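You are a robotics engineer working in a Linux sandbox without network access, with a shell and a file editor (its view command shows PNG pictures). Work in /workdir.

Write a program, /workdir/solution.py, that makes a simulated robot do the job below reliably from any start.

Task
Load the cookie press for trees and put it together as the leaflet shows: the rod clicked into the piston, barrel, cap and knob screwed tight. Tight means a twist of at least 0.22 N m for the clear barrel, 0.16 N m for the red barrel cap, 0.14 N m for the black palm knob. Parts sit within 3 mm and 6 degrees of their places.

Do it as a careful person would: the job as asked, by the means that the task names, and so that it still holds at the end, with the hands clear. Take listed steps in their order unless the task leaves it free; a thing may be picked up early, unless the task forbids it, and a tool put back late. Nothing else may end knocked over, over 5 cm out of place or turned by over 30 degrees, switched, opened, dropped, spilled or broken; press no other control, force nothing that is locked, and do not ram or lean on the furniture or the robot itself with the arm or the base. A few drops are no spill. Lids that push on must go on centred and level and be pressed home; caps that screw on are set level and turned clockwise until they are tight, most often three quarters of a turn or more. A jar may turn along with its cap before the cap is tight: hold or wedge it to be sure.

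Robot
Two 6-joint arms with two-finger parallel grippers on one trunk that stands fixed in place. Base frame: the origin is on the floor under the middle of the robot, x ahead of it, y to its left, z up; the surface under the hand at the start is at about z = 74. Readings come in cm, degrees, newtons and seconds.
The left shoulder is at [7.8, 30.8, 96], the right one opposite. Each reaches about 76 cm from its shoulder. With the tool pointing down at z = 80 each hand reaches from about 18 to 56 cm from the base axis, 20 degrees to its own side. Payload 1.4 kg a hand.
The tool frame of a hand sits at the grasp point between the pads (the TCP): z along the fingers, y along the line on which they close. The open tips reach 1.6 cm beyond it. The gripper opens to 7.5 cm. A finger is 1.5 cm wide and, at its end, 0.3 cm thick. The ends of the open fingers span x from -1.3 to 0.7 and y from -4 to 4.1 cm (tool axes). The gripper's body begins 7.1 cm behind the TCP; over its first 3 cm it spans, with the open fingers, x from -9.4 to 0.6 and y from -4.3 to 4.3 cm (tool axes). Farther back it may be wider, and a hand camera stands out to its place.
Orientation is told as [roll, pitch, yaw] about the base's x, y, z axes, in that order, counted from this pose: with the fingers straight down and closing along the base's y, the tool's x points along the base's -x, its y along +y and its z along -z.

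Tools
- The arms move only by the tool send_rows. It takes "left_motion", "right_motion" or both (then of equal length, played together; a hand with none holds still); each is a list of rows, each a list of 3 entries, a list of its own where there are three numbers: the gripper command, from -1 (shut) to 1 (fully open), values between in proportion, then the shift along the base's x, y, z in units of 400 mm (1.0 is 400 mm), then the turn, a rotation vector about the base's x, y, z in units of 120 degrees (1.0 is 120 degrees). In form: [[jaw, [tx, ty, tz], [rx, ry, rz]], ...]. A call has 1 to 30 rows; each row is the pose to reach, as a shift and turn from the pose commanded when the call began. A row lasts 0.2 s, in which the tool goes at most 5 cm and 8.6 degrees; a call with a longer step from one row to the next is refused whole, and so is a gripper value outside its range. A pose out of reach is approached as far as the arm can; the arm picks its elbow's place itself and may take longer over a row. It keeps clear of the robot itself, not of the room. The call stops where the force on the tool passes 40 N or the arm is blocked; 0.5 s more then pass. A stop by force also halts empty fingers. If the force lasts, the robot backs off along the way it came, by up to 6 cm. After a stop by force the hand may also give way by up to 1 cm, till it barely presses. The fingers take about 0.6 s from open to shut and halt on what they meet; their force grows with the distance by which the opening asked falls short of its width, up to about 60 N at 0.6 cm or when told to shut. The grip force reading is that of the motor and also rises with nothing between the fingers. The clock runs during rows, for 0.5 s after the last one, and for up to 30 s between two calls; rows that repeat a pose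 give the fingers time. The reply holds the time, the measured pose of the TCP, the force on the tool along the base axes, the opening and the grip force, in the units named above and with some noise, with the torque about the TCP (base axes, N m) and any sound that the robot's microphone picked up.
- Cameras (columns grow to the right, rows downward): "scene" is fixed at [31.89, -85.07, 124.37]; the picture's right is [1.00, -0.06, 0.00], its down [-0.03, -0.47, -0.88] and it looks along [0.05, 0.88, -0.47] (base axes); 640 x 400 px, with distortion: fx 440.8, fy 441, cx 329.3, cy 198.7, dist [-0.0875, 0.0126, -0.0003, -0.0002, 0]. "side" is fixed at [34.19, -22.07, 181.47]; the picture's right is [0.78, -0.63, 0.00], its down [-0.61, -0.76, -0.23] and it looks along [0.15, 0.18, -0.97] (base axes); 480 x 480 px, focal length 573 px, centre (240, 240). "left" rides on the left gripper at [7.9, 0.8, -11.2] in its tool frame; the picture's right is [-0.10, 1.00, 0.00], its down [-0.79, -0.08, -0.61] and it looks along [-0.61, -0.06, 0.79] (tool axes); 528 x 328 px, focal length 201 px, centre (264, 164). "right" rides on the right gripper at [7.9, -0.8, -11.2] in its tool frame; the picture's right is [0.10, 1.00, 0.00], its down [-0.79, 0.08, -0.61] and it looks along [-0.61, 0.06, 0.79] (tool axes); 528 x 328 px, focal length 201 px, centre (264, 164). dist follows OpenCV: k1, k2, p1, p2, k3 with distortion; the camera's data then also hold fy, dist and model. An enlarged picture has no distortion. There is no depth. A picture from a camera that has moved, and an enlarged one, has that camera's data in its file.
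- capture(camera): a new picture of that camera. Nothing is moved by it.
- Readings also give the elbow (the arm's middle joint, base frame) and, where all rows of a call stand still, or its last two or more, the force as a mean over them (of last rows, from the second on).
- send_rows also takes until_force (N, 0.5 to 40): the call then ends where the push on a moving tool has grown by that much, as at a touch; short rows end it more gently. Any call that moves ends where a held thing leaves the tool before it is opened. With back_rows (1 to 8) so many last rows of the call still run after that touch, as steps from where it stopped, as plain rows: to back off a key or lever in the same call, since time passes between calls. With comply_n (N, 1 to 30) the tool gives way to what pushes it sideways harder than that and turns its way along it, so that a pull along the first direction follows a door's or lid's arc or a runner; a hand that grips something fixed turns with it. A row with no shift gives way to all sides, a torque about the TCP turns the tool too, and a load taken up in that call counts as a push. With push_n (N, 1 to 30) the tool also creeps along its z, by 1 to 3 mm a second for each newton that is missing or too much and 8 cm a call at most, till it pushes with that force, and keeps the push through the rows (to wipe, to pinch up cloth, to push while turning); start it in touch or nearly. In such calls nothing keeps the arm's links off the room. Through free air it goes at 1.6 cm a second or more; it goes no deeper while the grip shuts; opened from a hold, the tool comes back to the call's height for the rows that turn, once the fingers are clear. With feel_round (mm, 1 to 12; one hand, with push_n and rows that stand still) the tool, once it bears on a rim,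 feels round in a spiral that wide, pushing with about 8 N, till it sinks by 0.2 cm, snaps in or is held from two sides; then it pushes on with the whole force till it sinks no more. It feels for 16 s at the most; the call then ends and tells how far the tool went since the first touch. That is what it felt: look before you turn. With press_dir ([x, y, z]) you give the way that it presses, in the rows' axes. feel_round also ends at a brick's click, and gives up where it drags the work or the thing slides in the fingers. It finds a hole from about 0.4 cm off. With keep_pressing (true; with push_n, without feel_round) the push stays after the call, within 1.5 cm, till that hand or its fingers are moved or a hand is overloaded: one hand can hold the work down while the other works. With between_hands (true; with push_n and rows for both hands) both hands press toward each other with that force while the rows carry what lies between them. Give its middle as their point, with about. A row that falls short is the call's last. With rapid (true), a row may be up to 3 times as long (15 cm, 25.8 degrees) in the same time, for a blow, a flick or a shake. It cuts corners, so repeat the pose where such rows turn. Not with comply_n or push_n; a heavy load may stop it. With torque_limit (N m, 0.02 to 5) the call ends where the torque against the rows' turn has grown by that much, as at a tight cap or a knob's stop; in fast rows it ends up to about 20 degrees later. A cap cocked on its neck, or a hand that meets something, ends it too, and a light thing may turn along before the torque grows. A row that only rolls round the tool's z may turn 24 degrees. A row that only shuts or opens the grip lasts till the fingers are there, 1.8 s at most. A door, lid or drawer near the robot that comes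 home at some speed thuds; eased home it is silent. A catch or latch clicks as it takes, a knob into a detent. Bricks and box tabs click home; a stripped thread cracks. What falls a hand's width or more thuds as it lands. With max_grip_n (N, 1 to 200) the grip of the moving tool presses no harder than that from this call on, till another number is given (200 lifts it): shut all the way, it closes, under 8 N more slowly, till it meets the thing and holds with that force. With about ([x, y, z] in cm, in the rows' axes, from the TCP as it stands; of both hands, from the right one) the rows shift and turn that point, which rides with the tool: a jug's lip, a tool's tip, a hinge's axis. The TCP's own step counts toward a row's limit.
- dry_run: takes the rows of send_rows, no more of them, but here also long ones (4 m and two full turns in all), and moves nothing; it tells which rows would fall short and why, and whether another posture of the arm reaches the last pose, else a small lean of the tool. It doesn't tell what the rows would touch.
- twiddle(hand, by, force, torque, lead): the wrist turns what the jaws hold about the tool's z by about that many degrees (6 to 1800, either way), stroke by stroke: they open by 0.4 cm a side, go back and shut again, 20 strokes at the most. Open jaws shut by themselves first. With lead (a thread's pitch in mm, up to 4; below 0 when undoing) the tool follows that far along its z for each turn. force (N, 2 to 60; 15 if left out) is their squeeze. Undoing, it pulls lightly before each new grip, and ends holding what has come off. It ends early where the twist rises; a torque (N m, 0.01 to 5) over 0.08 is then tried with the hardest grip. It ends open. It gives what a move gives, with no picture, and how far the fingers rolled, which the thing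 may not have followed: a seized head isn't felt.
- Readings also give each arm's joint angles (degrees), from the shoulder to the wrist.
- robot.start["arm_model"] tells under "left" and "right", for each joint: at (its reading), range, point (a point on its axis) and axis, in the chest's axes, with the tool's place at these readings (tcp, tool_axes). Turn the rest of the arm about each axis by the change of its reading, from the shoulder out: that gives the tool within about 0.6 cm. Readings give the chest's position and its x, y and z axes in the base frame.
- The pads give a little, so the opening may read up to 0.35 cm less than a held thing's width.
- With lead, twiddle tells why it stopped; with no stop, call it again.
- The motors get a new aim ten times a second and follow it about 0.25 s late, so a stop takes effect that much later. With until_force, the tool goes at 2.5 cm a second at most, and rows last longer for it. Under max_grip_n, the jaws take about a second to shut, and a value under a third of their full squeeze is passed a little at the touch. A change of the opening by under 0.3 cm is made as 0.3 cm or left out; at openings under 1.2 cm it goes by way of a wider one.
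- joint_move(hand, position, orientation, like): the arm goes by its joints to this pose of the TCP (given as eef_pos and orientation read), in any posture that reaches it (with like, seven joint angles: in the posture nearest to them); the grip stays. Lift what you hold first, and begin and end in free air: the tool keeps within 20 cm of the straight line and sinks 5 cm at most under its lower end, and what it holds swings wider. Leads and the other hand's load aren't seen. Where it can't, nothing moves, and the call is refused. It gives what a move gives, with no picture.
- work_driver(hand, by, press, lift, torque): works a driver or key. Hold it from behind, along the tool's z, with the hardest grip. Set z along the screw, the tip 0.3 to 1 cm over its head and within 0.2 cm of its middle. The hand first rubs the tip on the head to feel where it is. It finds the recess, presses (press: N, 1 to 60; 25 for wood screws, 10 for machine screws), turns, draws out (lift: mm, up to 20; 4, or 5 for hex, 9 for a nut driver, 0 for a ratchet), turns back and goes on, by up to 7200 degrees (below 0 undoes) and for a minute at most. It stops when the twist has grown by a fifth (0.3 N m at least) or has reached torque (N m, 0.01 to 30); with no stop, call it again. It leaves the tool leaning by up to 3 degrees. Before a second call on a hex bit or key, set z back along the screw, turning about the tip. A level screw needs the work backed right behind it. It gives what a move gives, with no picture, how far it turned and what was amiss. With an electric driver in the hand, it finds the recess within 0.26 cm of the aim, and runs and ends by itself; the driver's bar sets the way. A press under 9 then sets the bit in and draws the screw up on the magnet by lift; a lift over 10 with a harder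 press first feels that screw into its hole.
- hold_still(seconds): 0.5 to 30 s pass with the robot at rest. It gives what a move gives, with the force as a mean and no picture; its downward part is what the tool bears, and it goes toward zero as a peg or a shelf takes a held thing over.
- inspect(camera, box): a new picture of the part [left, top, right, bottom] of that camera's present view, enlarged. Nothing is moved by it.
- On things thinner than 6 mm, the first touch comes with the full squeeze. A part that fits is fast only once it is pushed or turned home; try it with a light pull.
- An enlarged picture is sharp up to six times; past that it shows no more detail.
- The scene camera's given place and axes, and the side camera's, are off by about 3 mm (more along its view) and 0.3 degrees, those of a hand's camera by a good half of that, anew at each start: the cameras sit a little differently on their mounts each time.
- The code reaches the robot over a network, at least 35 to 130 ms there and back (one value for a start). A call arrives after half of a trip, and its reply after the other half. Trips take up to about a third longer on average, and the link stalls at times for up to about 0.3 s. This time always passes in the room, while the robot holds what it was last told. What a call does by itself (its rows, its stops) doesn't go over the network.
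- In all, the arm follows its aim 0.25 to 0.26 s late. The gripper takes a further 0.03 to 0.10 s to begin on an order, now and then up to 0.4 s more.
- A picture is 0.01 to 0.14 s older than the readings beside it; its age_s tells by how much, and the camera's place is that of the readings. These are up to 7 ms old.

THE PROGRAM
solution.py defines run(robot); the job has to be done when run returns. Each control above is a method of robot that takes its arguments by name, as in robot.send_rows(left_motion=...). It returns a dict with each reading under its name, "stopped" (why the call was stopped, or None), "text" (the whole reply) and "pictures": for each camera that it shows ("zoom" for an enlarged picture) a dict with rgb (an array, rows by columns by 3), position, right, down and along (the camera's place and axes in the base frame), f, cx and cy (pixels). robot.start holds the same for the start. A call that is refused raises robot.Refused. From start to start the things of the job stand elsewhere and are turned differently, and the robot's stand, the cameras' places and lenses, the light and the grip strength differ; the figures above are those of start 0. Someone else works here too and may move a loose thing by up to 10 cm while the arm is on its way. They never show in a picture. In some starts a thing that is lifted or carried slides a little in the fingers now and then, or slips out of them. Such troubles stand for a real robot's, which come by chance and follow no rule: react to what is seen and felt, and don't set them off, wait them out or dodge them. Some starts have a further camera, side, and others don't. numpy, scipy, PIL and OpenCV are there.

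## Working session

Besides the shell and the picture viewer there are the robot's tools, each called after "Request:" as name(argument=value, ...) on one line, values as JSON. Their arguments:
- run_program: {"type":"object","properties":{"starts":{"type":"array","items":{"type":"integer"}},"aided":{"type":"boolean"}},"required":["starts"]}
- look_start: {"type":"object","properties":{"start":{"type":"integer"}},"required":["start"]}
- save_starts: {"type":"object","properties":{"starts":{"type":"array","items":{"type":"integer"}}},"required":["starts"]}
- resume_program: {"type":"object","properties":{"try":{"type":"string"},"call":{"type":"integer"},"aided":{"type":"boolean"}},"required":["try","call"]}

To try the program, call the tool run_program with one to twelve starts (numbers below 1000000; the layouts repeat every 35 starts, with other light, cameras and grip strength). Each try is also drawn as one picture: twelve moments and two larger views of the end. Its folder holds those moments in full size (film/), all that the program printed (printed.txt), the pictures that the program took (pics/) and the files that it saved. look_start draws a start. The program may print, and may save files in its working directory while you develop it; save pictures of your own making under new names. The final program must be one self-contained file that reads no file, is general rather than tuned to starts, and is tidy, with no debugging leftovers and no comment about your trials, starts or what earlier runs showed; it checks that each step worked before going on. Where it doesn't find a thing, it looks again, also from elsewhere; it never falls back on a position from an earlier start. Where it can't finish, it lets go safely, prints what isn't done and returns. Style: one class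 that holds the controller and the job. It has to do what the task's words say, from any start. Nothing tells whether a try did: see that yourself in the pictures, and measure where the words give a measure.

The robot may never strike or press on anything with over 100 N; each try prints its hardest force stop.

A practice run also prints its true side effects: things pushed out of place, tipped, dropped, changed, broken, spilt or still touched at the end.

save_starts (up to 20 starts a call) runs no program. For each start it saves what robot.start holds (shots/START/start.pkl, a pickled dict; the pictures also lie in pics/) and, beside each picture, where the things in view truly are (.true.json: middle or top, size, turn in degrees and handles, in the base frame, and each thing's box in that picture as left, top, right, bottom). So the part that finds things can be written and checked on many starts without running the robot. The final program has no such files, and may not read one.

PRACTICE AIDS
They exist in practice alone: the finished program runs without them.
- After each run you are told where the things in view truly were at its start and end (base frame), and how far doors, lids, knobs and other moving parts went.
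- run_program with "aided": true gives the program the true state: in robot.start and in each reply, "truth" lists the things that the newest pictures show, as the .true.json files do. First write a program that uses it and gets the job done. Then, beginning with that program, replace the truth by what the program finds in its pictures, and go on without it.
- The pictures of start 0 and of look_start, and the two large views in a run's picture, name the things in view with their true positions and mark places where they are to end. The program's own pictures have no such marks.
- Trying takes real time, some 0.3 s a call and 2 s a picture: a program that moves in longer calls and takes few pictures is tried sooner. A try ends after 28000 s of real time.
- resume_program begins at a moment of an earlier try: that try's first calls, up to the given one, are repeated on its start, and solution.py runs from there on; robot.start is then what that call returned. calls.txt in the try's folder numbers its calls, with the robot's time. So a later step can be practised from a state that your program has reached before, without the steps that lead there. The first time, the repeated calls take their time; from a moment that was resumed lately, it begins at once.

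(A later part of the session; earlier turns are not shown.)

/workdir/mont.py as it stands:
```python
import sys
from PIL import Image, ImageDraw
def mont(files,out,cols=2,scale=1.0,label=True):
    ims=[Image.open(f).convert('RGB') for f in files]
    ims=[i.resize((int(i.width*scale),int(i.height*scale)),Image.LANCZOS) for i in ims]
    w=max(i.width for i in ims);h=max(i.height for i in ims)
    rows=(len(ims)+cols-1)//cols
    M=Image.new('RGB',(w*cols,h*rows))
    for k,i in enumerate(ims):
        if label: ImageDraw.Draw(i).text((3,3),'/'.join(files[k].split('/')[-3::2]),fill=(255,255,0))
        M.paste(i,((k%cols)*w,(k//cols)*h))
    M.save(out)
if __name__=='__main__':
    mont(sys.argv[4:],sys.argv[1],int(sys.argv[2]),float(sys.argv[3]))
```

View /workdir/v/m.png

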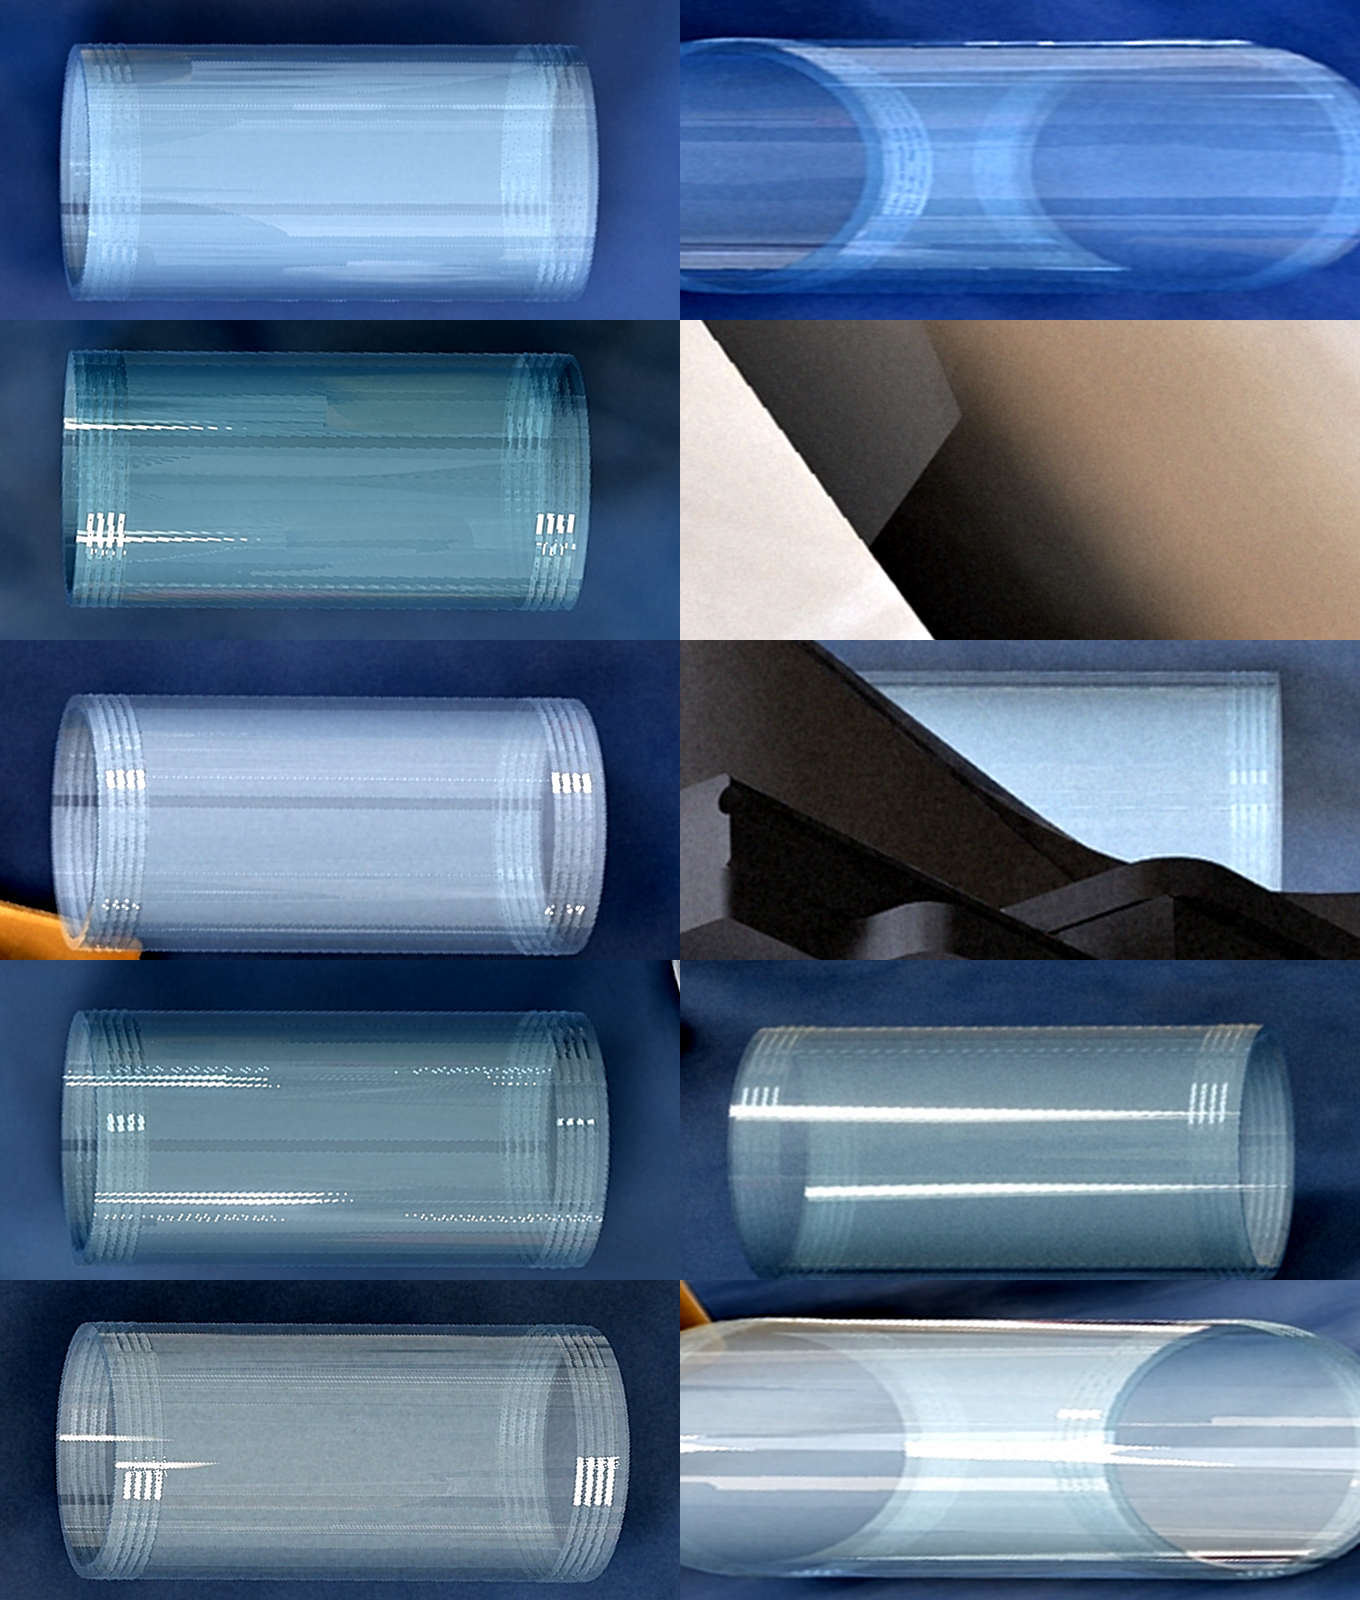

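```bash
cd /workdir; grep -H "left  barrel.*true" runs/01[0-3]_start0/log.txt | sed -e 's/ d\[[^]]*\] r\[[^]]*\]//' | cut -c6-140 | head -14; ls runs/01[0-2]_start0/pics | grep zoom.png | tr '\n' ' '
```

```text
011_start0/log.txt:  @1 left  barrel sup 0.83 sur 2 barrel c[48.3  10.79 76.59] tilt 90.0 true [48.3, 10.8, 76.6] tilt 90 yaw 106.0 0.0
012_start0/log.txt:  @63 left  barrel sup 0.77 sur 6 barrel c[48.32 10.78 76.59] tilt 90.0 true [48.3, 10.8, 76.6] tilt 90 yaw 106.0 0.
012_start0/log.txt:  @66 left  barrel sup 0.76 sur 2 barrel c[48.31 10.78 76.59] tilt 90.0 true [48.3, 10.8, 76.6] tilt 90 yaw 106.0 0.
012_start0/log.txt:  @70 left  barrel sup 0.70 sur 0 barrel c[48.39 10.83 76.54] tilt 89.9 true [48.4, 10.8, 76.6] tilt 90 yaw -168.0 0
012_start0/log.txt:  @72 left  barrel sup 0.66 sur 0 barrel c[47.94 11.   83.6 ] tilt 88.9 true [47.9, 11.0, 83.7] tilt 89 yaw -37.0 0.
012_start0/log.txt:  @75 left  barrel sup 0.71 sur 1 barrel c[30.5  -4.18 86.59] tilt 1.3 true [30.7, -4.3, 86.6] tilt 2 yaw 44.0 0.07s
012_start0/log.txt:  @79 left  barrel sup 0.69 sur 0 barrel c[30.03 -4.43 82.29] tilt 0.2 true [30.0, -4.4, 82.3] tilt 1 yaw 44.0 0.06s
012_start0/log.txt:  @84 left  barrel sup 0.71 sur 1 barrel c[30.11 -4.4  81.96] tilt 0.3 true [30.1, -4.5, 82.1] tilt 0 yaw 44.0 0.05s
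012_start0/log.txt:  @102 left  barrel sup 0.68 sur 4 barrel c[30.15 -4.37 81.05] tilt 1.4 true [30.1, -4.5, 81.1] tilt 0 yaw 44.0 0.06
013_start0/log.txt:  @106 left  barrel sup 0.75 sur 1 barrel c[30.1  -4.5  81.11] tilt 0.1 true [30.1, -4.5, 81.1] tilt 0 yaw 44.0 0.10
013_start0/log.txt:  @108 left  barrel sup 0.79 sur 3 barrel c[30.11 -4.47 81.11] tilt 0.1 true [30.1, -4.5, 81.1] tilt 0 yaw 44.0 0.08
013_start0/log.txt:  @128 left  barrel sup 0.68 sur 2 barrel c[30.23 -4.54 80.74] tilt 0.2 true [30.4, -4.6, 81.1] tilt 0 yaw -105.0 0.
013_start0/log.txt:  @141 left  barrel sup 0.76 sur 1 barrel c[29.97 -4.49 80.65] tilt 0.2 true [29.9, -4.5, 81.0] tilt 0 yaw 127.0 0.0
013_start0/log.txt:  @155 left  barrel sup 0.77 sur 4 barrel c[29.93 -4.28 80.64] tilt 0.4 true [29.9, -4.1, 80.9] tilt 0 yaw 47.0 0.07
005_zoom.png 006_zoom.png 009_zoom.png 013_zoom.png 016_zoom.png 018_zoom.png 020_zoom.png 027_zoom.png 029_zoom.png 030_zoom.png 036_zoom.png 038_zoom.png 043_zoom.png 045_zoom.png 048_zoom.png 049_zoom.png 051_zoom.png 052_zoom.png 053_zoom.png 054_zoom.png 060_zoom.png 061_zoom.png 062_zoom.png 063_zoom.png 065_zoom.png 067_zoom.png 068_zoom.png 069_zoom.png 073_zoom.png 074_zoom.png 077_zoom.png 081_zoom.png 084_zoom.png 088_zoom.png 089_zoom.png 090_zoom.png 092_zoom.png 093_zoom.png 094_zoom.png 095_zoom.png 097_zoom.png 098_zoom.png 112_zoom.png 117_zoom.png 118_zoom.png 119_zoom.png 
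```

```bash
cd /workdir; python3 - <<'E'
import cv2,numpy as np
fs=['runs/012_start0/ov/070_barrel.png','runs/012_start0/ov/079_barrel.png','runs/013_start0/ov/108_barrel.png','runs/025_start6/ov/121_barrel.png','runs/025_start4/ov/119_barrel.png','runs/025_start4/ov/142_barrel.png']
import glob
ims=[]
for f in fs:
    im=cv2.imread(f).astype(np.float32); lo,hi=np.percentile(im,[1,90]); im=np.clip((im-lo)/(hi-lo)*230,0,255).astype(np.uint8)
    ims.append(cv2.resize(im[:,80:460],None,fx=1.4,fy=1.4,interpolation=cv2.INTER_CUBIC)[:455])
cv2.imwrite('v/m.png',np.vstack([np.hstack(ims[:3]),np.hstack(ims[3:])]))
E
```

```text
(no output)
```

View /workdir/v/m.png

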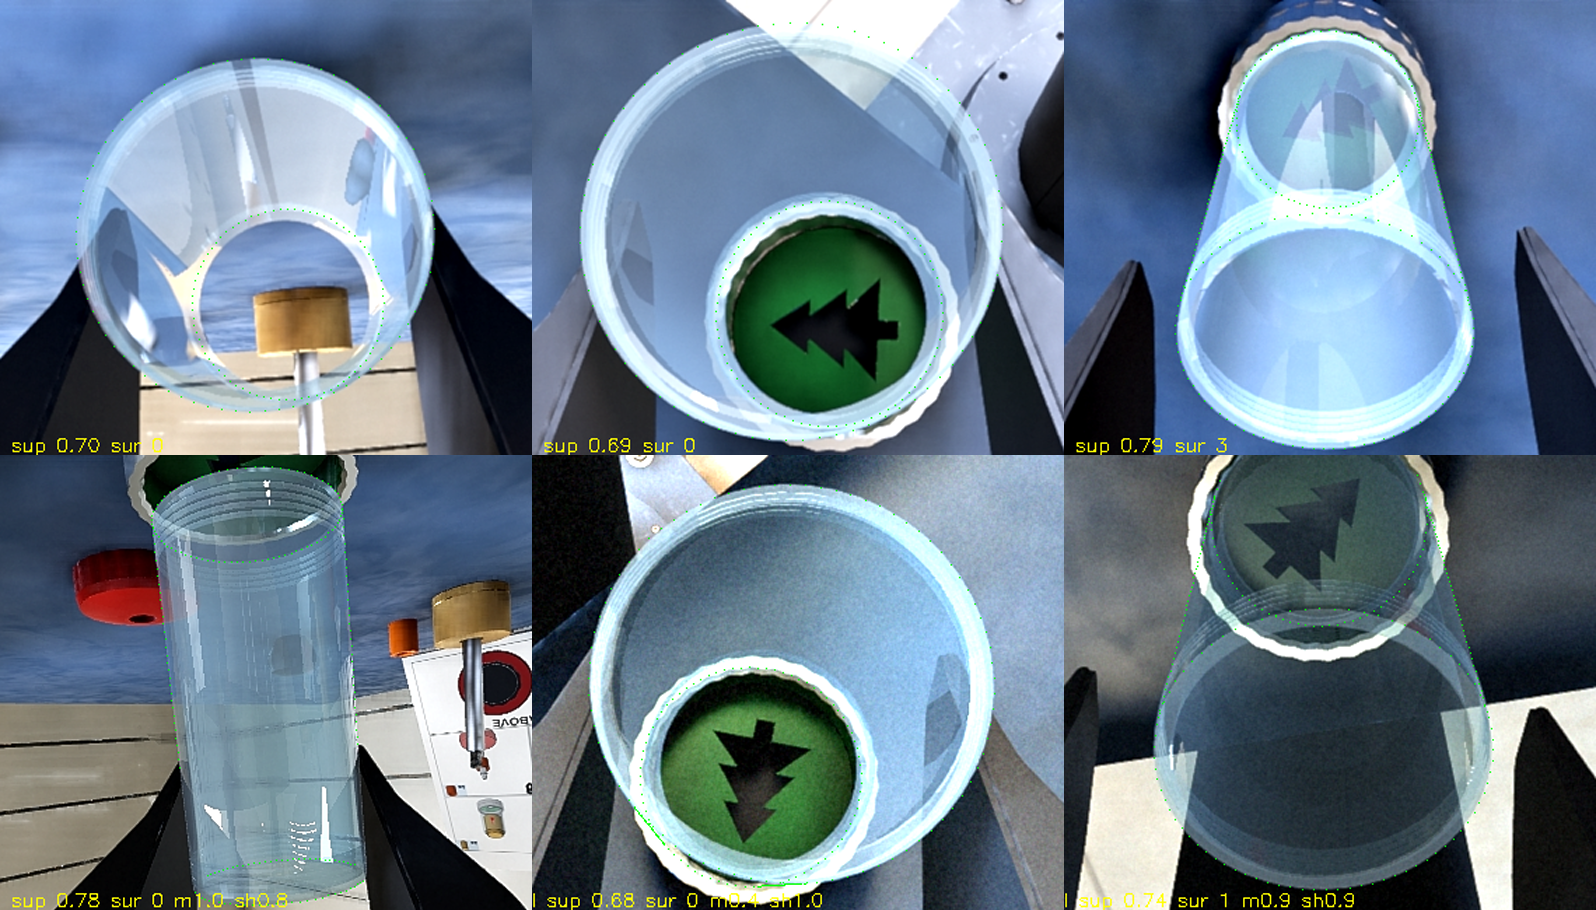

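```bash
cd /workdir; ./lg runs/025_start6 206 175 | head -22; echo; grep -n "STEP 2" runs/025_start[01]/log.txt
```

```text
  @117 left  ring sup 0.73 sur 0 m0.0 sh0.4 REJECT ring c[31.26  2.79 75.32] tilt 0.3 true [31.0, 3.2, 75.3] tilt 0 yaw 162.0
  @118 scene ring sup 0.86 sur 0 m0.5 sh0.8 ring c[31.27  2.77 75.34] tilt 0.2 true [31.0, 3.2, 75.3] tilt 0 yaw 162.0
#119 t122 send l n3 j-1.00 d[ 0.13 -0.42 -1.9 ]  p [31.52, 3.57, 83.8] F [0.0, 0.6, 0.6] T [0.04, 0.04, 0.0] w 5.05 g 34.5  
#120 t123 send l n2 j-1.00 d[ 0.13 -0.1   0.19]  p [31.57, 3.41, 83.89] F [0.6, 0.7, -0.8] T [-0.01, 0.01, -0.01] w 5.05 g 35.0  
  @121 left  barrel sup 0.78 sur 0 m1.0 sh0.8 barrel c[31.33  2.73 82.14] tilt 0.2 true [31.3, 3.0, 82.2] tilt 179 yaw 138.0
  @122 left  ring sup 0.46 sur 14 m1.0 sh1.0 ring c[31.44  2.48 75.54] tilt 0.4 true [31.0, 3.2, 75.3] tilt 0 yaw 162.0
#123 t124 send l n3 j-1.00 d[ 0.49 -0.55  0.76]  p [32.1, 2.91, 84.46] F [0.5, -0.2, -1.8] T [0.02, 0.0, -0.03] w 5.05 g 33.8  
  @124 left  barrel sup 0.77 sur 0 m1.0 sh0.8 barrel c[31.5   2.54 82.39] tilt 0.3 true [31.8, 2.5, 82.8] tilt 178 yaw 138.0
  @125 left  ring sup 0.20 sur 10 m0.8 sh1.0 REJECT ring c[31.44  2.48 75.54] tilt 0.4 true [31.0, 3.2, 75.3] tilt 0 yaw 162.0
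  @126 left  ring sup 0.53 sur 14 m1.0 sh1.0 ring c[32.74  1.2  75.56] tilt 0.3 true [31.0, 3.2, 75.3] tilt 0 yaw 162.0
#127 t126 send l n3 j-1.00 d[ 1.28 -1.37  0.2 ]  p [33.29, 1.5, 84.93] F [-0.5, 1.4, -1.3] T [-0.02, -0.03, -0.02] w 5.05 g 35.2  
#128 t127 send l n2 j-1.00 d[ 0.15  0.12 -0.42]  p [33.48, 1.67, 84.4] F [-0.9, 0.9, 0.8] T [0.04, -0.02, -0.02] w 5.05 g 34.4  
#129 t128 send l n2 j-1.00 d[-0.05 -0.04  0.09]  p [33.46, 1.65, 84.41] F [-0.6, 0.5, -0.9] T [0.0, 0.02, 0.02] w 5.05 g 34.5  
#130 t129 send l n2 j-1.00 d[-0.03 -0.02  0.08]  p [33.47, 1.58, 84.5] F [0.9, -0.2, -1.2] T [0.03, -0.02, 0.04] w 5.05 g 34.4  
#131 t130 send l n2 j-1.00 d[-0.06  0.06 -0.03]  p [33.43, 1.62, 84.46] F [1.4, -1.9, -1.7] T [0.0, -0.01, -0.02] w 5.05 g 34.0  
#132 t131 send l n4 j-1.00 d[-0.02  0.02 -1.21]  p [33.5, 1.55, 83.46] F [-0.3, 0.6, -1.1] T [0.03, 0.01, -0.03] w 5.05 g 34.1  
#133 t132 send l n3 j-1.00 d[-0.11  0.1  -0.24]  p [33.47, 1.58, 83.33] F [0.0, 0.3, 0.5] T [0.01, -0.01, -0.02] w 5.05 g 34.7  
#134 t133 send l n2 j-1.00 d[-0.11  0.11 -0.26]  p [33.47, 1.56, 83.32] F [0.6, 0.6, 1.2] T [0.04, 0.06, -0.06] w 5.05 g 34.1  
#135 t134 send l n2 j0.67 d[0. 0. 0.]  p [33.48, 1.57, 83.32] F [0.7, -0.6, 1.5] T [0.01, 0.0, 0.01] w 6.27 g 0.2  {'heard': 'thud'}
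REGRIP barrel left 120
#136 t135 send l n2 j0.67 d[ 0.01 -0.01 -0.01]  p [33.48, 1.57, 83.32] F [0.4, 0.4, 0.2] T [-0.02, 0.0, -0.01] w 6.27 g 0.0  
#137 t136 send l n2 j0.88 d[0. 0. 0.]  p [33.49, 1.58, 83.32] F [0.0, -0.5, -0.1] T [0.01, 0.0, -0.01] w 7.06 g 0.1  

runs/025_start0/log.txt:105:STEP 2 lay the tree disc into the ring t59
runs/025_start1/log.txt:106:STEP 2 lay the tree disc into the ring t59
```

```bash
cd /workdir; python3 mont.py v/m.png 3 0.9 runs/025_start6/ov/{117,122,126}_ring.png $(ls runs/025_start0/ov/0[789]*_{disc,ring}.png | sort | tail -7 | head -3) $(ls runs/025_start1/ov/0[789]*_{disc,ring}.png | sort | tail -7 | head -3); ./lg runs/025_start0 105 175 | grep -v "^  @.*\(star\|heart\|coaster\|dough\|cap\|knob\|collar\|holder\|rod\|barrel\|piston\|rack\|leaflet\)" | head -52 | tail -30
```

```text
#69 t82 send l n3 j-1.00 d[-0.15 -0.84 -2.17]  p [30.98, -2.8, 79.24] F [-1.1, 2.2, -0.6] T [0.0, 0.01, -0.01] w 4.93 g 17.3  
#70 t83 send l n2 j-1.00 d[ 0.16 -0.03  0.22]  p [31.19, -2.89, 79.16] F [-0.9, 0.2, 0.0] T [0.0, -0.01, 0.02] w 4.93 g 17.1  
  @71 left  disc sup 0.87 sur 0 m1.0 sh0.7 disc c[30.96 -3.43 77.28] tilt 0.1 true [31.0, -3.2, 77.3] tilt 1 yaw -150.0
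  @72 left  ring sup 0.61 sur 1 m0.2 sh0.4 ring c[30.82 -3.48 75.4 ] tilt 0.5 true [30.9, -3.3, 75.3] tilt 0 yaw -6.0
#73 t84 send l n2 j-1.00 d[-0.14 -0.07  0.3 ]  p [31.08, -2.95, 79.32] F [1.5, -0.7, -0.4] T [0.0, 0.0, 0.01] w 4.93 g 17.3  
#74 t85 send l n2 j-1.00 d[0.01 0.09 0.16]  p [30.99, -2.94, 79.5] F [0.1, 1.2, -2.1] T [0.0, -0.01, 0.01] w 4.93 g 17.2  
#75 t86 send l n2 j-1.00 d[ 0.1   0.09 -0.02]  p [31.06, -2.79, 79.44] F [1.5, -1.3, -0.6] T [0.04, 0.01, 0.05] w 4.93 g 17.4  
  @76 left  disc sup 0.87 sur 0 m1.0 sh0.7 disc c[30.85 -3.34 77.52] tilt 0.1 true [30.8, -3.1, 77.5] tilt 1 yaw -149.0
  @77 left  ring sup 0.59 sur 1 m0.2 sh0.4 REJECT ring c[30.82 -3.49 75.4 ] tilt 0.5 true [30.9, -3.3, 75.3] tilt 0 yaw -6.0
  @78 left  ring sup 0.67 sur 1 m0.2 sh0.4 ring c[30.85 -3.47 75.43] tilt 1.0 true [30.9, -3.3, 75.3] tilt 0 yaw -6.0
#79 t88 send l n2 j-1.00 d[ 0.05 -0.12  0.08]  p [31.06, -2.79, 79.49] F [0.1, -0.3, -0.6] T [-0.01, -0.02, 0.03] w 4.93 g 17.7  
#80 t88 send l n2 j-1.00 d[ 0.08 -0.04  0.02]  p [31.15, -3.01, 79.73] F [-3.7, 5.5, -0.1] T [-0.03, -0.03, 0.01] w 4.93 g 17.1  
#81 t90 send l n2 j-1.00 d[-0.01  0.18 -0.22]  p [31.27, -2.95, 79.76] F [0.7, -0.7, 0.0] T [0.01, -0.03, 0.02] w 4.93 g 17.5  
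#82 t90 send l n2 j-1.00 d[-0.13  0.13 -0.26]  p [31.14, -2.78, 79.42] F [1.1, -1.2, 1.1] T [-0.02, 0.05, 0.01] w 4.93 g 17.5  
#83 t91 send l n2 j-1.00 d[ 0.   -0.04  0.08]  p [31.04, -2.73, 79.46] F [-1.2, 0.9, 0.3] T [-0.02, 0.0, -0.04] w 4.93 g 17.8  
#84 t92 send l n2 j-1.00 d[ 0.1  -0.09  0.04]  p [31.2, -2.97, 79.65] F [-0.1, -0.1, 0.3] T [-0.03, -0.03, 0.04] w 4.93 g 17.5  
#85 t93 send l n2 j-1.00 d[-0.06  0.16 -0.15]  p [31.11, -2.84, 79.44] F [-0.4, -0.7, -0.8] T [0.0, 0.01, 0.03] w 4.93 g 17.3  
#86 t95 send l n3 j-1.00 d[ 0.03  0.02 -0.32]  p [31.14, -2.58, 78.97] F [-4.4, 4.2, 0.9] T [0.0, 0.0, -0.07] w 4.93 g 17.7  
#87 t96 send l n2 j-1.00 d[-0.1   0.1  -0.02]  p [31.04, -2.49, 78.83] F [0.6, -1.4, -0.4] T [-0.01, 0.01, 0.02] w 4.93 g 17.7  
#88 t97 send l n2 j0.53 d[0. 0. 0.]  p [31.08, -2.57, 78.95] F [0.3, 0.9, 0.1] T [0.0, 0.01, 0.01] w 5.72 g 0.0  
#89 t98 send l n3 j0.53 d[-0.01  0.03  2.08]  p [31.03, -2.42, 80.68] F [-0.5, 0.9, -1.2] T [-0.04, 0.0, -0.02] w 5.72 g 0.1  
  @90 left  ring sup 0.72 sur 0 m0.6 sh0.7 ring c[30.86 -3.49 75.42] tilt 0.9 true [30.9, -3.3, 75.3] tilt 0 yaw -6.0
  @91 left  disc sup 0.39 sur 3 m0.6 sh0.6 REJECT disc c[30.86 -3.49 75.47] tilt 0.9 true [30.8, -2.9, 76.1] tilt 34 yaw -155.0
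FORGET disc confirm_seat
TROUBLE the disc does not sit in its place | confirm_seat:1525 < drop_in:1518
#92 t99 send l n2 j0.53 d[-0.05  0.2  -0.38]  p [31.02, -2.35, 80.59] F [0.3, -0.7, 0.0] T [-0.01, -0.01, 0.05] w 5.72 g 0.0  
#93 t100 send r n2 j1.00 d[ 0.15  0.   -0.21]  p [26.59, -37.76, 106.23] F [-0.4, 0.3, 0.5] T [0.01, 0.01, 0.02] w 7.5 g 0.1  
#94 t101 send l n2 j0.53 d[-0.06  0.01 -0.08]  p [30.94, -2.23, 80.41] F [0.8, -1.0, -0.5] T [0.03, -0.01, 0.01] w 5.72 g 0.0  
#95 t102 send l n2 j1.00 d[0. 0. 0.]  p [30.98, -2.32, 80.64] F [-0.8, -0.1, -0.5] T [-0.01, 0.01, 0.0] w 7.5 g 0.1  
#96 t103 send r n2 j1.00 d[0.09 0.02 0.01]  p [26.59, -37.76, 106.23] F [-0.6, -0.4, 0.4] T [0.0, -0.01, 0.01] w 7.5 g 0.1  
```

View /workdir/v/m.png

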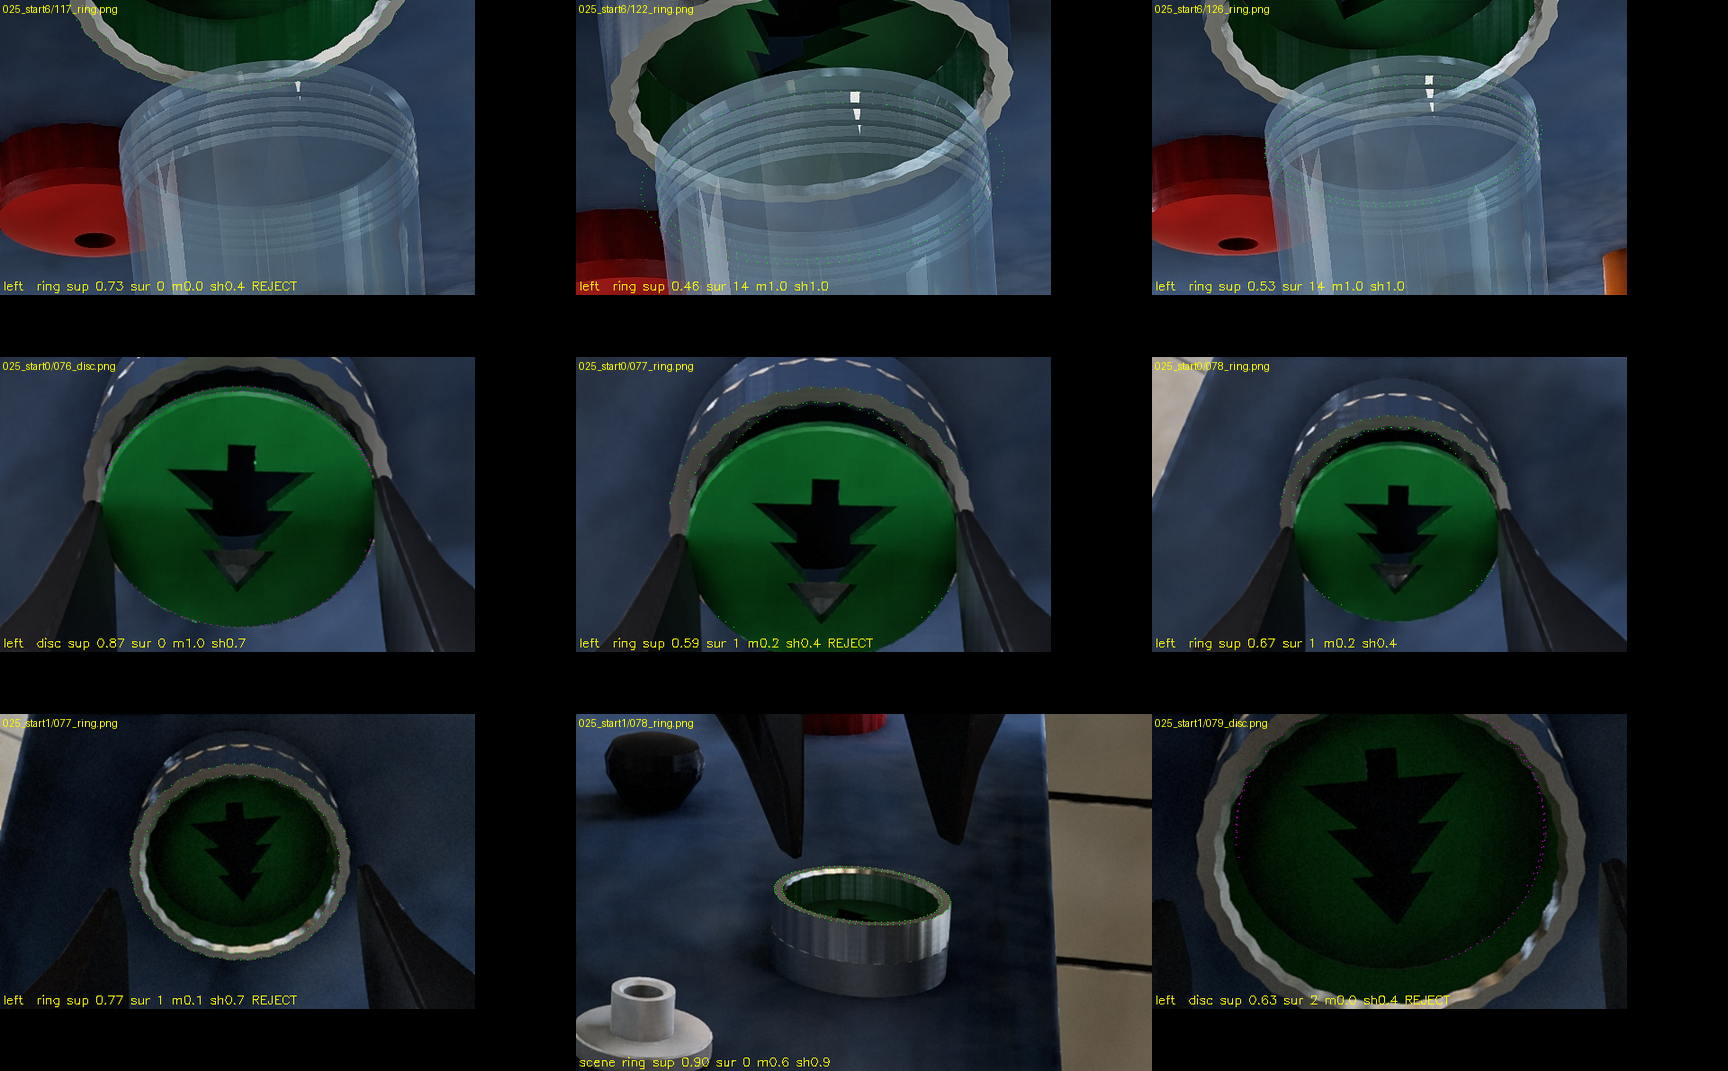

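```bash
cd /workdir; cat > a1.py <<'E'
import re,glob,numpy as np,sys
np.set_printoptions(precision=3,suppress=True)
pat=re.compile(r'#(\d+) t(\d+) send (\w) n(\d+) j(\S+) d\[([^\]]*)\].* p \[([^\]]*)\] F \[([^\]]*)\]')
Z=[];S=[]
for f in glob.glob('runs/025_*/log.txt'):
    last={}; hist={}
    for l in open(f):
        m=pat.match(l)
        if not m or int(m[1])>620: continue
        h=m[3]; d=np.array(m[6].split(),float); p=np.array(m[7].split(','),float); F=np.array(m[8].split(','),float)
        if h in last and abs(F[2])<3 and abs(last[h][1][2])<3:
            mv=p-last[h][0]
            if int(m[4])==2 and not d.any(): Z.append(np.r_[mv,float(m[5])<0])
            elif int(m[4])==2 and abs(d).max()<.3 and last[h][2] is not None: S.append(np.r_[d,last[h][2],last[h][3],last[h][1],mv])
        last[h]=(p,F,d,(p-last[h][0]) if h in last else d)
Z=np.array(Z); S=np.array(S)
print('open',(Z[:,3]==0).sum(),Z[Z[:,3]==0,:3].std(0),np.percentile(np.linalg.norm(Z[Z[:,3]==0,:2],axis=1),[50,75,90]))
print(len(S))
for k in range(3):
    X=np.c_[S[:,k],np.clip(S[:,3+k]-S[:,6+k],-.5,.5),np.sign(S[:,3+k])*(abs(S[:,3+k])>.5),S[:,9+k]]; c=np.linalg.lstsq(X,S[:,12+k],rcond=None)[0]; print(k,c,(S[:,12+k]-X@c).std(),S[:,k].std(),(S[:,12+k]-S[:,k]).std())
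E
python3 a1.py; grep -n "hold" runs/025_start4/log.txt | grep "^[0-9]*:#" | head -3; grep -n "twiddle\|def send_rows" -r runs/025_start4/calls.txt | head -2; sed -n 100,103p runs/025_start4/calls.txt | cut -c1-200
```

```text
open 95 [0.022 0.028 0.047] [0.014 0.041 0.055]
189
0 [ 0.665  0.139 -0.03  -0.008] 0.06297477260038893 0.08880176506323549 0.07264922128310564
1 [ 0.692  0.009 -0.026 -0.013] 0.0685873699521045 0.09786869613437991 0.0770707888734665
2 [ 0.576 -0.068  0.062 -0.006] 0.09819612227934411 0.12265383375568913 0.11900890610996388
503:#357 t476 hold r  {'seconds': 1} p [26.0, -38.01, 105.5] F [-0.1, 0.4, -1.0] T [0.0, 0.0, 0.0] w 7.49 g 0.0  
100 122.0 s inspect
101 122.2 s inspect
102 123.7 s send_rows
103 123.8 s inspect
```

```bash
cd /workdir; sed -n '1096,1172p' runs/025_start4/log.txt | grep -v "^  @" | sed -e 's/ d\[[^]]*\]//' -e 's/ p \[[^]]*\]//' -e 's/the torque.*/TQ/' | cut -c1-120 | head -48; echo; sed -n '313,334p;822,850p' runs/025_start4/log.txt | grep -v "^  @" | grep "j-1" | sed -e 's/ d\[[^]]*\]//' | cut -c1-120
```

```text
  YAWS knob y175.0 z93.8 xy[24.8, -5.8]| rod y-166.0 z83.9 xy[24.8, -5.7]| est h 9.93
#798 t1102 send r n23 j-1.00 {'torque_limit': 0.1} F [0.3, 0.2, -1.2] T [-0.03, 0.05, -0.04] w 4.0 g 52.8 stopped in row
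#799 t1103 send r n16 j-1.00 {'torque_limit': 0.1} F [0.0, -0.6, -0.9] T [-0.04, 0.04, -0.04] w 4.0 g 52.8 stopped in ro
#800 t1106 send r n15 j-1.00 {'torque_limit': 0.1} F [0.1, 0.0, -0.3] T [-0.02, 0.02, 0.0] w 4.0 g 52.9 stopped in row 7
#801 t1108 send r n10 j-1.00 {'torque_limit': 0.1} F [0.4, 0.3, 0.0] T [0.0, -0.01, -0.02] w 3.98 g 53.1 stopped in row 
#802 t1109 send r n9 j-1.00 {'torque_limit': 0.1} F [0.7, 0.2, 1.1] T [0.03, 0.03, -0.07] w 3.98 g 52.9 stopped in row 3
#803 t1111 send r n8 j-1.00 {'torque_limit': 0.1} F [0.7, 0.5, 0.0] T [-0.06, 0.01, -0.05] w 3.98 g 52.7 stopped in row 
#804 t1114 send r n7 j-1.00 {'torque_limit': 0.1} F [-0.1, 0.2, 4.0] T [0.01, -0.05, 0.07] w 4.0 g 53.1  
#805 t1114 send r n2 j-1.00  F [1.0, 0.0, 0.3] T [-0.02, 0.0, -0.01] w 3.98 g 52.7  
REGRIP knob right 105
#806 t1116 send r n2 j-1.00  F [-0.2, 0.3, 0.1] T [0.0, 0.04, 0.0] w 3.98 g 52.9  
#807 t1117 send r n2 j0.61  F [-1.2, -1.0, -0.7] T [0.0, 0.02, 0.01] w 6.1 g 0.0  
#809 t1122 send r n23 j0.61  F [-0.8, -1.2, -1.1] T [0.0, -0.02, -0.02] w 6.1 g 0.1  
#810 t1124 send r n8 j0.61  F [-3.2, -2.5, -1.5] T [0.05, -0.02, -0.05] w 6.1 g 0.1  
#812 t1126 send r n2 j0.61  F [-1.9, -1.8, -0.2] T [0.01, 0.01, 0.02] w 6.1 g 0.1  
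#813 t1127 send r n2 j-1.00 {'max_grip_n': 60} F [-0.7, -1.8, -0.2] T [0.05, -0.02, -0.01] w 4.01 g 52.8  
  YAWS knob y-43.0 z93.8 xy[24.9, -5.8]| rod y-166.0 z83.9 xy[24.9, -5.7]| est h 9.86
#814 t1134 send r n23 j-1.00 {'torque_limit': 0.1} F [-0.4, -1.6, 3.7] T [0.08, -0.05, 0.03] w 4.01 g 53.2  
#815 t1135 send r n8 j-1.00 {'torque_limit': 0.1} F [1.3, 1.3, 0.7] T [-0.02, 0.03, -0.1] w 4.01 g 53.1 stopped in row 3
#816 t1136 send r n8 j-1.00 {'torque_limit': 0.1} F [-0.2, 0.3, 0.0] T [-0.03, 0.03, -0.14] w 4.01 g 52.6 stopped in row
#817 t1138 send r n7 j-1.00 {'torque_limit': 0.1} F [1.5, 2.4, 1.6] T [-0.03, 0.04, -0.09] w 4.01 g 52.2 stopped in row 
#818 t1140 send r n5 j-1.00 {'torque_limit': 0.1} F [0.8, 1.1, 1.1] T [-0.02, 0.05, -0.12] w 4.01 g 53.1 stopped in row 
#819 t1141 send r n5 j-1.00 {'torque_limit': 0.1} F [0.2, 0.0, -0.3] T [-0.05, 0.0, -0.08] w 4.01 g 52.6 stopped in row 
#820 t1142 send r n2 j-1.00  F [0.4, 1.1, 0.0] T [-0.04, 0.01, 0.01] w 4.01 g 52.4  
REGRIP knob right 105
#821 t1143 send r n2 j-1.00  F [0.0, 0.8, -0.3] T [-0.03, -0.01, -0.01] w 4.01 g 52.9  
#822 t1145 send r n2 j0.61  F [-0.3, 0.7, 0.7] T [-0.02, 0.01, -0.02] w 6.01 g 0.1  
#824 t1150 send r n23 j0.61  F [2.4, 2.3, 0.9] T [-0.04, -0.04, -0.05] w 6.01 g 0.0  
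#825 t1152 send r n7 j0.61  F [-1.0, -0.8, -0.2] T [0.0, 0.01, -0.02] w 6.01 g 0.1  
#827 t1154 send r n2 j-1.00 {'max_grip_n': 60} F [0.2, 0.8, -0.1] T [0.02, -0.02, 0.0] w 4.0 g 52.9  
  YAWS knob y108.0 z93.7 xy[24.9, -5.7]| rod y176.0 z83.9 xy[24.8, -5.7]| est h 9.83
#828 t1155 send r n23 j-1.00 {'torque_limit': 0.1} F [-0.8, -0.4, -0.9] T [0.04, 0.0, -0.05] w 4.0 g 52.6 stopped in row
#829 t1156 send r n23 j-1.00 {'torque_limit': 0.1} F [-1.2, -0.8, -0.2] T [-0.02, -0.05, -0.14] w 4.0 g 52.9 stopped in 
#830 t1157 send r n23 j-1.00 {'torque_limit': 0.1} F [-1.7, -1.8, 0.5] T [0.0, 0.04, -0.07] w 4.0 g 52.0 stopped in row 
#831 t1159 send r n23 j-1.00 {'torque_limit': 0.1} F [1.0, -0.4, 0.4] T [0.0, 0.07, -0.1] w 4.0 g 53.6 stopped in row 3 
#832 t1160 send r n23 j-1.00 {'torque_limit': 0.1} F [-1.1, -1.9, 0.8] T [0.05, -0.01, -0.08] w 4.0 g 52.5 stopped in ro
#833 t1162 send r n24 j-1.00 {'torque_limit': 0.1} F [-0.8, -0.7, 0.8] T [0.01, 0.04, -0.09] w 4.0 g 52.6 stopped in row
#834 t1164 send r n24 j-1.00 {'torque_limit': 0.1} F [-1.8, -0.9, 0.0] T [0.01, -0.02, -0.06] w 4.0 g 52.9 stopped in ro
#835 t1166 send r n23 j-1.00 {'torque_limit': 0.1} F [-0.8, -0.3, -0.4] T [0.01, 0.03, -0.17] w 4.0 g 53.0 stopped in ro
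#836 t1168 send r n21 j-1.00 {'torque_limit': 0.1} F [-1.0, -1.0, 0.4] T [0.05, 0.0, -0.14] w 4.0 g 52.8 stopped in row 
#837 t1169 send r n20 j-1.00 {'torque_limit': 0.1} F [0.0, 0.1, 0.3] T [-0.01, 0.02, -0.01] w 4.0 g 53.1 stopped in row 
#838 t1170 send r n19 j-1.00 {'torque_limit': 0.1} F [-0.2, 0.2, 0.5] T [0.04, 0.03, -0.16] w 4.0 g 52.9 stopped in row 
#839 t1172 send r n19 j-1.00 {'torque_limit': 0.1} F [0.2, 0.3, -1.2] T [0.02, 0.05, -0.11] w 4.0 g 52.7 stopped in row 
#840 t1173 send r n19 j-1.00 {'torque_limit': 0.1} F [-0.1, -0.2, -0.6] T [0.01, 0.03, -0.14] w 4.0 g 52.8 stopped in ro
#841 t1174 send r n17 j-1.00 {'torque_limit': 0.1} F [-0.2, 0.1, 0.2] T [0.02, 0.05, -0.18] w 4.0 g 53.3 stopped in row 
#842 t1175 send r n17 j-1.00 {'torque_limit': 0.1} F [0.6, -0.1, 0.3] T [0.03, 0.05, -0.16] w 4.0 g 53.0 stopped in row 
#843 t1176 send r n17 j-1.00 {'torque_limit': 0.1} F [2.6, 1.7, 1.4] T [-0.04, 0.08, -0.05] w 4.0 g 52.6 stopped in row 
#844 t1178 send r n17 j-1.00 {'torque_limit': 0.1} F [0.4, -0.3, -0.4] T [0.01, 0.05, -0.11] w 4.0 g 53.0 stopped in row

#200 t283 send r n4 j-1.00  p [26.2, -5.59, 84.5] F [-1.0, -1.9, 15.3] T [0.08, -0.21, 0.01] w 5.05 g 52.9  
#201 t284 send r n3 j-1.00  p [26.18, -5.58, 84.46] F [-0.3, -1.2, 24.0] T [0.3, -0.24, 0.07] w 5.05 g 52.6  
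#202 t285 send r n3 j-1.00  p [26.14, -5.61, 84.42] F [0.4, -1.7, 28.4] T [0.09, -0.09, 0.01] w 5.05 g 52.6  
#203 t286 send r n2 j-1.00  p [26.1, -5.63, 84.37] F [-0.3, -1.7, 28.3] T [0.13, -0.09, 0.03] w 5.05 g 52.9  
#204 t287 send r n2 j-1.00  p [26.02, -5.82, 84.17] F [0.9, -0.1, 30.3] T [-0.06, 0.15, -0.02] w 5.05 g 52.9  
#205 t288 send r n4 j-1.00  p [26.14, -5.79, 84.17] F [-1.3, -2.5, 29.0] T [0.39, -0.17, 0.26] w 5.05 g 52.7  
#206 t290 send r n4 j-1.00  p [26.18, -5.72, 84.21] F [-2.1, -1.7, 29.8] T [0.21, -0.31, 0.24] w 5.05 g 53.1  
#207 t291 send r n4 j-1.00  p [26.21, -5.72, 84.26] F [-0.4, -0.8, 30.1] T [0.11, 0.05, 0.27] w 5.05 g 52.8  
#208 t293 send r n4 j-1.00  p [26.21, -5.73, 84.3] F [-1.6, -0.4, 30.9] T [-0.03, -0.03, 0.26] w 5.05 g 52.7  
#209 t294 send r n4 j-1.00  p [26.09, -5.7, 84.32] F [-0.8, 0.0, 29.1] T [0.12, 0.0, 0.3] w 5.05 g 52.3  
#210 t296 send r n4 j-1.00  p [25.98, -5.68, 84.27] F [-0.5, -1.6, 30.0] T [0.44, 0.08, 0.21] w 5.05 g 52.8  
#211 t297 send r n4 j-1.00  p [25.99, -5.41, 84.74] F [0.7, 0.9, 2.3] T [0.09, -0.06, 0.03] w 5.05 g 53.2  
#212 t298 send r n2 j-1.00  p [25.91, -5.43, 84.75] F [-0.1, -1.3, 1.2] T [0.0, 0.01, 0.03] w 5.05 g 52.8  
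#218 t304 send r n2 j-1.00 {'max_grip_n': 60} p [26.23, -5.62, 84.47] F [-0.1, -0.6, -0.2] T [0.02, -0.03, -0.04] w 4.99
#582 t766 send r n7 j-1.00  p [25.01, -6.26, 86.49] F [1.1, 0.6, 11.1] T [0.08, -0.03, 0.04] w 5.86 g 53.4  
#583 t767 send r n3 j-1.00  p [24.78, -6.32, 86.66] F [-0.3, -1.3, 1.4] T [0.03, 0.03, -0.02] w 5.86 g 53.1  
#584 t768 send r n2 j-1.00  p [24.76, -6.31, 86.66] F [1.7, 1.4, 1.1] T [0.03, 0.01, 0.02] w 5.86 g 52.7  
#589 t774 send r n2 j-1.00 {'max_grip_n': 60} p [24.8, -6.43, 86.41] F [0.4, 0.6, 0.3] T [0.02, 0.01, 0.03] w 5.87 g 52.
#590 t776 send r n5 j-1.00  p [24.76, -6.18, 86.17] F [0.2, -0.6, 18.4] T [-0.04, 0.06, 0.01] w 5.87 g 53.1  
#591 t777 send r n3 j-1.00  p [24.76, -6.12, 86.11] F [-1.2, -1.8, 26.1] T [-0.02, -0.01, 0.0] w 5.87 g 53.3  
#592 t778 send r n2 j-1.00  p [24.7, -6.09, 86.07] F [-1.1, -2.2, 27.9] T [-0.04, 0.03, 0.05] w 5.87 g 52.9  
#593 t780 send r n2 j-1.00  p [24.82, -6.15, 86.07] F [0.8, 2.0, 30.6] T [-0.2, 0.01, -0.08] w 5.87 g 52.4  
#594 t781 send r n4 j-1.00  p [24.98, -6.19, 86.1] F [-2.6, -0.4, 31.4] T [-0.19, 0.18, 0.27] w 5.87 g 53.0  
#595 t782 send r n4 j-1.00  p [25.11, -6.22, 86.15] F [-0.2, 1.2, 31.0] T [-0.06, 0.17, 0.28] w 5.87 g 52.7  
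#596 t784 send r n5 j-1.00  p [24.98, -6.43, 86.48] F [-0.4, -1.1, 2.3] T [-0.02, -0.03, 0.0] w 5.87 g 53.2  
#597 t785 send r n2 j-1.00  p [24.96, -6.48, 86.49] F [2.1, 1.7, 1.8] T [-0.01, 0.01, -0.01] w 5.87 g 53.3  
```

```bash
cd /workdir; awk 'NR>1130' runs/025_start4/log.txt | grep "send r.*j-1" | grep -v stopped | grep -v "max_grip" | sed -e 's/ d\[[^]]*\]//' -e 's/ p \[[^]]*\]//' | awk '{n=$5; match($0,/T \[[^]]*\]/); t=substr($0,RSTART+3,RLENGTH-4); split(t,a,","); printf "%s:%s:%s ",$1,n,a[3]+0}' | tr ' ' '\n' | awk -F: '$3>0.1' | tr '\n' ' ' | cut -c1-1800; echo; grep "stopped in row" runs/025_start4/log.txt | sed -n '20p' | cut -c100-; tail -40 runs/025_start4/log.txt | grep -v "^  @" | head -14 | cut -c1-150; grep YAWS runs/025_start4/log.txt | tail -62 | awk '{a=substr($3,2)-substr($9,2); a=(a+900)%360-180; printf "%d ",a}' ; grep "send l.*j-1" runs/025_start4/log.txt | tail -2 | cut -c1-170
```

```text
#2273:n4:0.14 #2323:n4:0.17 #2407:n4:0.16 #2891:n8:0.32 

1.3, 0.7] T [-0.02, 0.03, -0.1] w 4.01 g 53.1 stopped in row 3 (right hand): the torque grew by the amount asked; the commanded pose is now the measured one {'stopped in row 3 (right hand)': 'the torque grew by the amount asked; the commanded pose is now the measured one'}
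#2879 t3716 send r n5 j-1.00 d[ 0.05 -0.02 -0.67] {'torque_limit': 0.1} p [23.26, -6.98, 96.32] F [-0.2, 1.4, 0.6] T [-0.03, 0.02, -0.06] w 4.01 g 53.
#2880 t3717 send r n5 j-1.00 d[ 0.06 -0.02 -0.67] {'torque_limit': 0.1} p [23.31, -7.04, 96.34] F [0.2, 1.5, 0.9] T [-0.03, 0.04, -0.11] w 4.01 g 53.0
#2881 t3718 send r n5 j-1.00 d[ 0.02 -0.03 -0.67] {'torque_limit': 0.1} p [23.32, -7.04, 96.35] F [-0.4, 1.1, 1.6] T [-0.04, 0.01, -0.07] w 4.01 g 52.
#2882 t3719 send r n5 j-1.00 d[ 0.02 -0.04 -0.67] {'torque_limit': 0.1} p [23.32, -7.05, 96.33] F [0.0, 0.4, -0.3] T [-0.04, -0.02, -0.12] w 4.01 g 53
#2883 t3720 send r n5 j-1.00 d[ 0.02 -0.04 -0.68] {'torque_limit': 0.1} p [23.35, -7.05, 96.35] F [-0.2, 0.4, 1.1] T [-0.01, 0.01, -0.14] w 4.01 g 52.
#2884 t3721 send r n2 j-1.00 d[0. 0. 0.]  p [23.32, -7.02, 96.34] F [-0.3, 1.4, 1.4] T [-0.04, -0.03, -0.05] w 4.01 g 52.3  
REGRIP knob right -68
#2885 t3722 send r n2 j-1.00 d[-0.03  0.03 -0.01]  p [23.32, -7.02, 96.34] F [-0.4, 1.8, 0.2] T [-0.04, 0.02, -0.02] w 4.01 g 53.0  
#2886 t3723 send r n2 j0.61 d[0. 0. 0.]  p [23.23, -7.08, 96.27] F [-0.3, 0.2, -0.1] T [-0.03, -0.01, -0.01] w 6.01 g 0.1  
#2888 t3726 send r n6 j0.61 d[ 0.08 -0.1   0.04]  p [23.33, -7.07, 96.21] F [0.8, 0.8, 1.1] T [0.02, 0.04, -0.01] w 6.01 g 0.0  
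#2890 t3727 send r n2 j-1.00 d[0. 0. 0.] {'max_grip_n': 60} p [23.34, -7.11, 96.21] F [0.0, -1.3, -0.2] T [0.07, -0.01, 0.06] w 4.0 g 52.8  
  YAWS knob y-86.0 z93.6 xy[23.3, -6.3]| rod y-17.0 z83.9 xy[23.1, -6.6]| est h 9.90
#2891 t3730 send r n8 j-1.00 d[-0.01 -0.12 -0.8 ] {'torque_limit': 0.1} p [23.43, -7.15, 96.22] F [-2.7, -2.4, 3.1] T [-0.07, -0.2, 0.32] w 4.0 g 53.0
#2892 t3731 send r n2 j-1.00 d[0.05 0.08 0.65]  p [23.35, -7.08, 96.26] F [-1.2, -0.9, -0.2] T [-0.05, -0.06, 0.03] w 4.0 g 52.7  
165 120 76 32 -11 -55 -100 -144 170 126 81 36 -8 -52 -97 -142 173 129 84 39 -4 -49 -93 -137 177 133 89 45 1 -42 -86 -131 -176 139 95 50 6 -38 -83 -127 -165 155 112 74 30 -10 -48 -86 -129 -167 161 127 97 58 19 -4 -29 -54 -79 -110 -142 -169 #2213 t2977 send l n2 j-1.00 d[0. 0. 0.] {'max_grip_n': 60} p [23.87, -6.52, 91.92] F [0.5, 0.0, 0.3] T [-0.01, 0.0, -0.01] w 1.09 g 53.0  
#2896 t3736 send l n3 j-1.00 d[-0.41  2.47 -2.33]  p [23.7, -3.76, 91.53] F [-0.9, 0.4, 5.2] T [-0.03, 0.03, -0.04] w 1.07 g 52.6  
```

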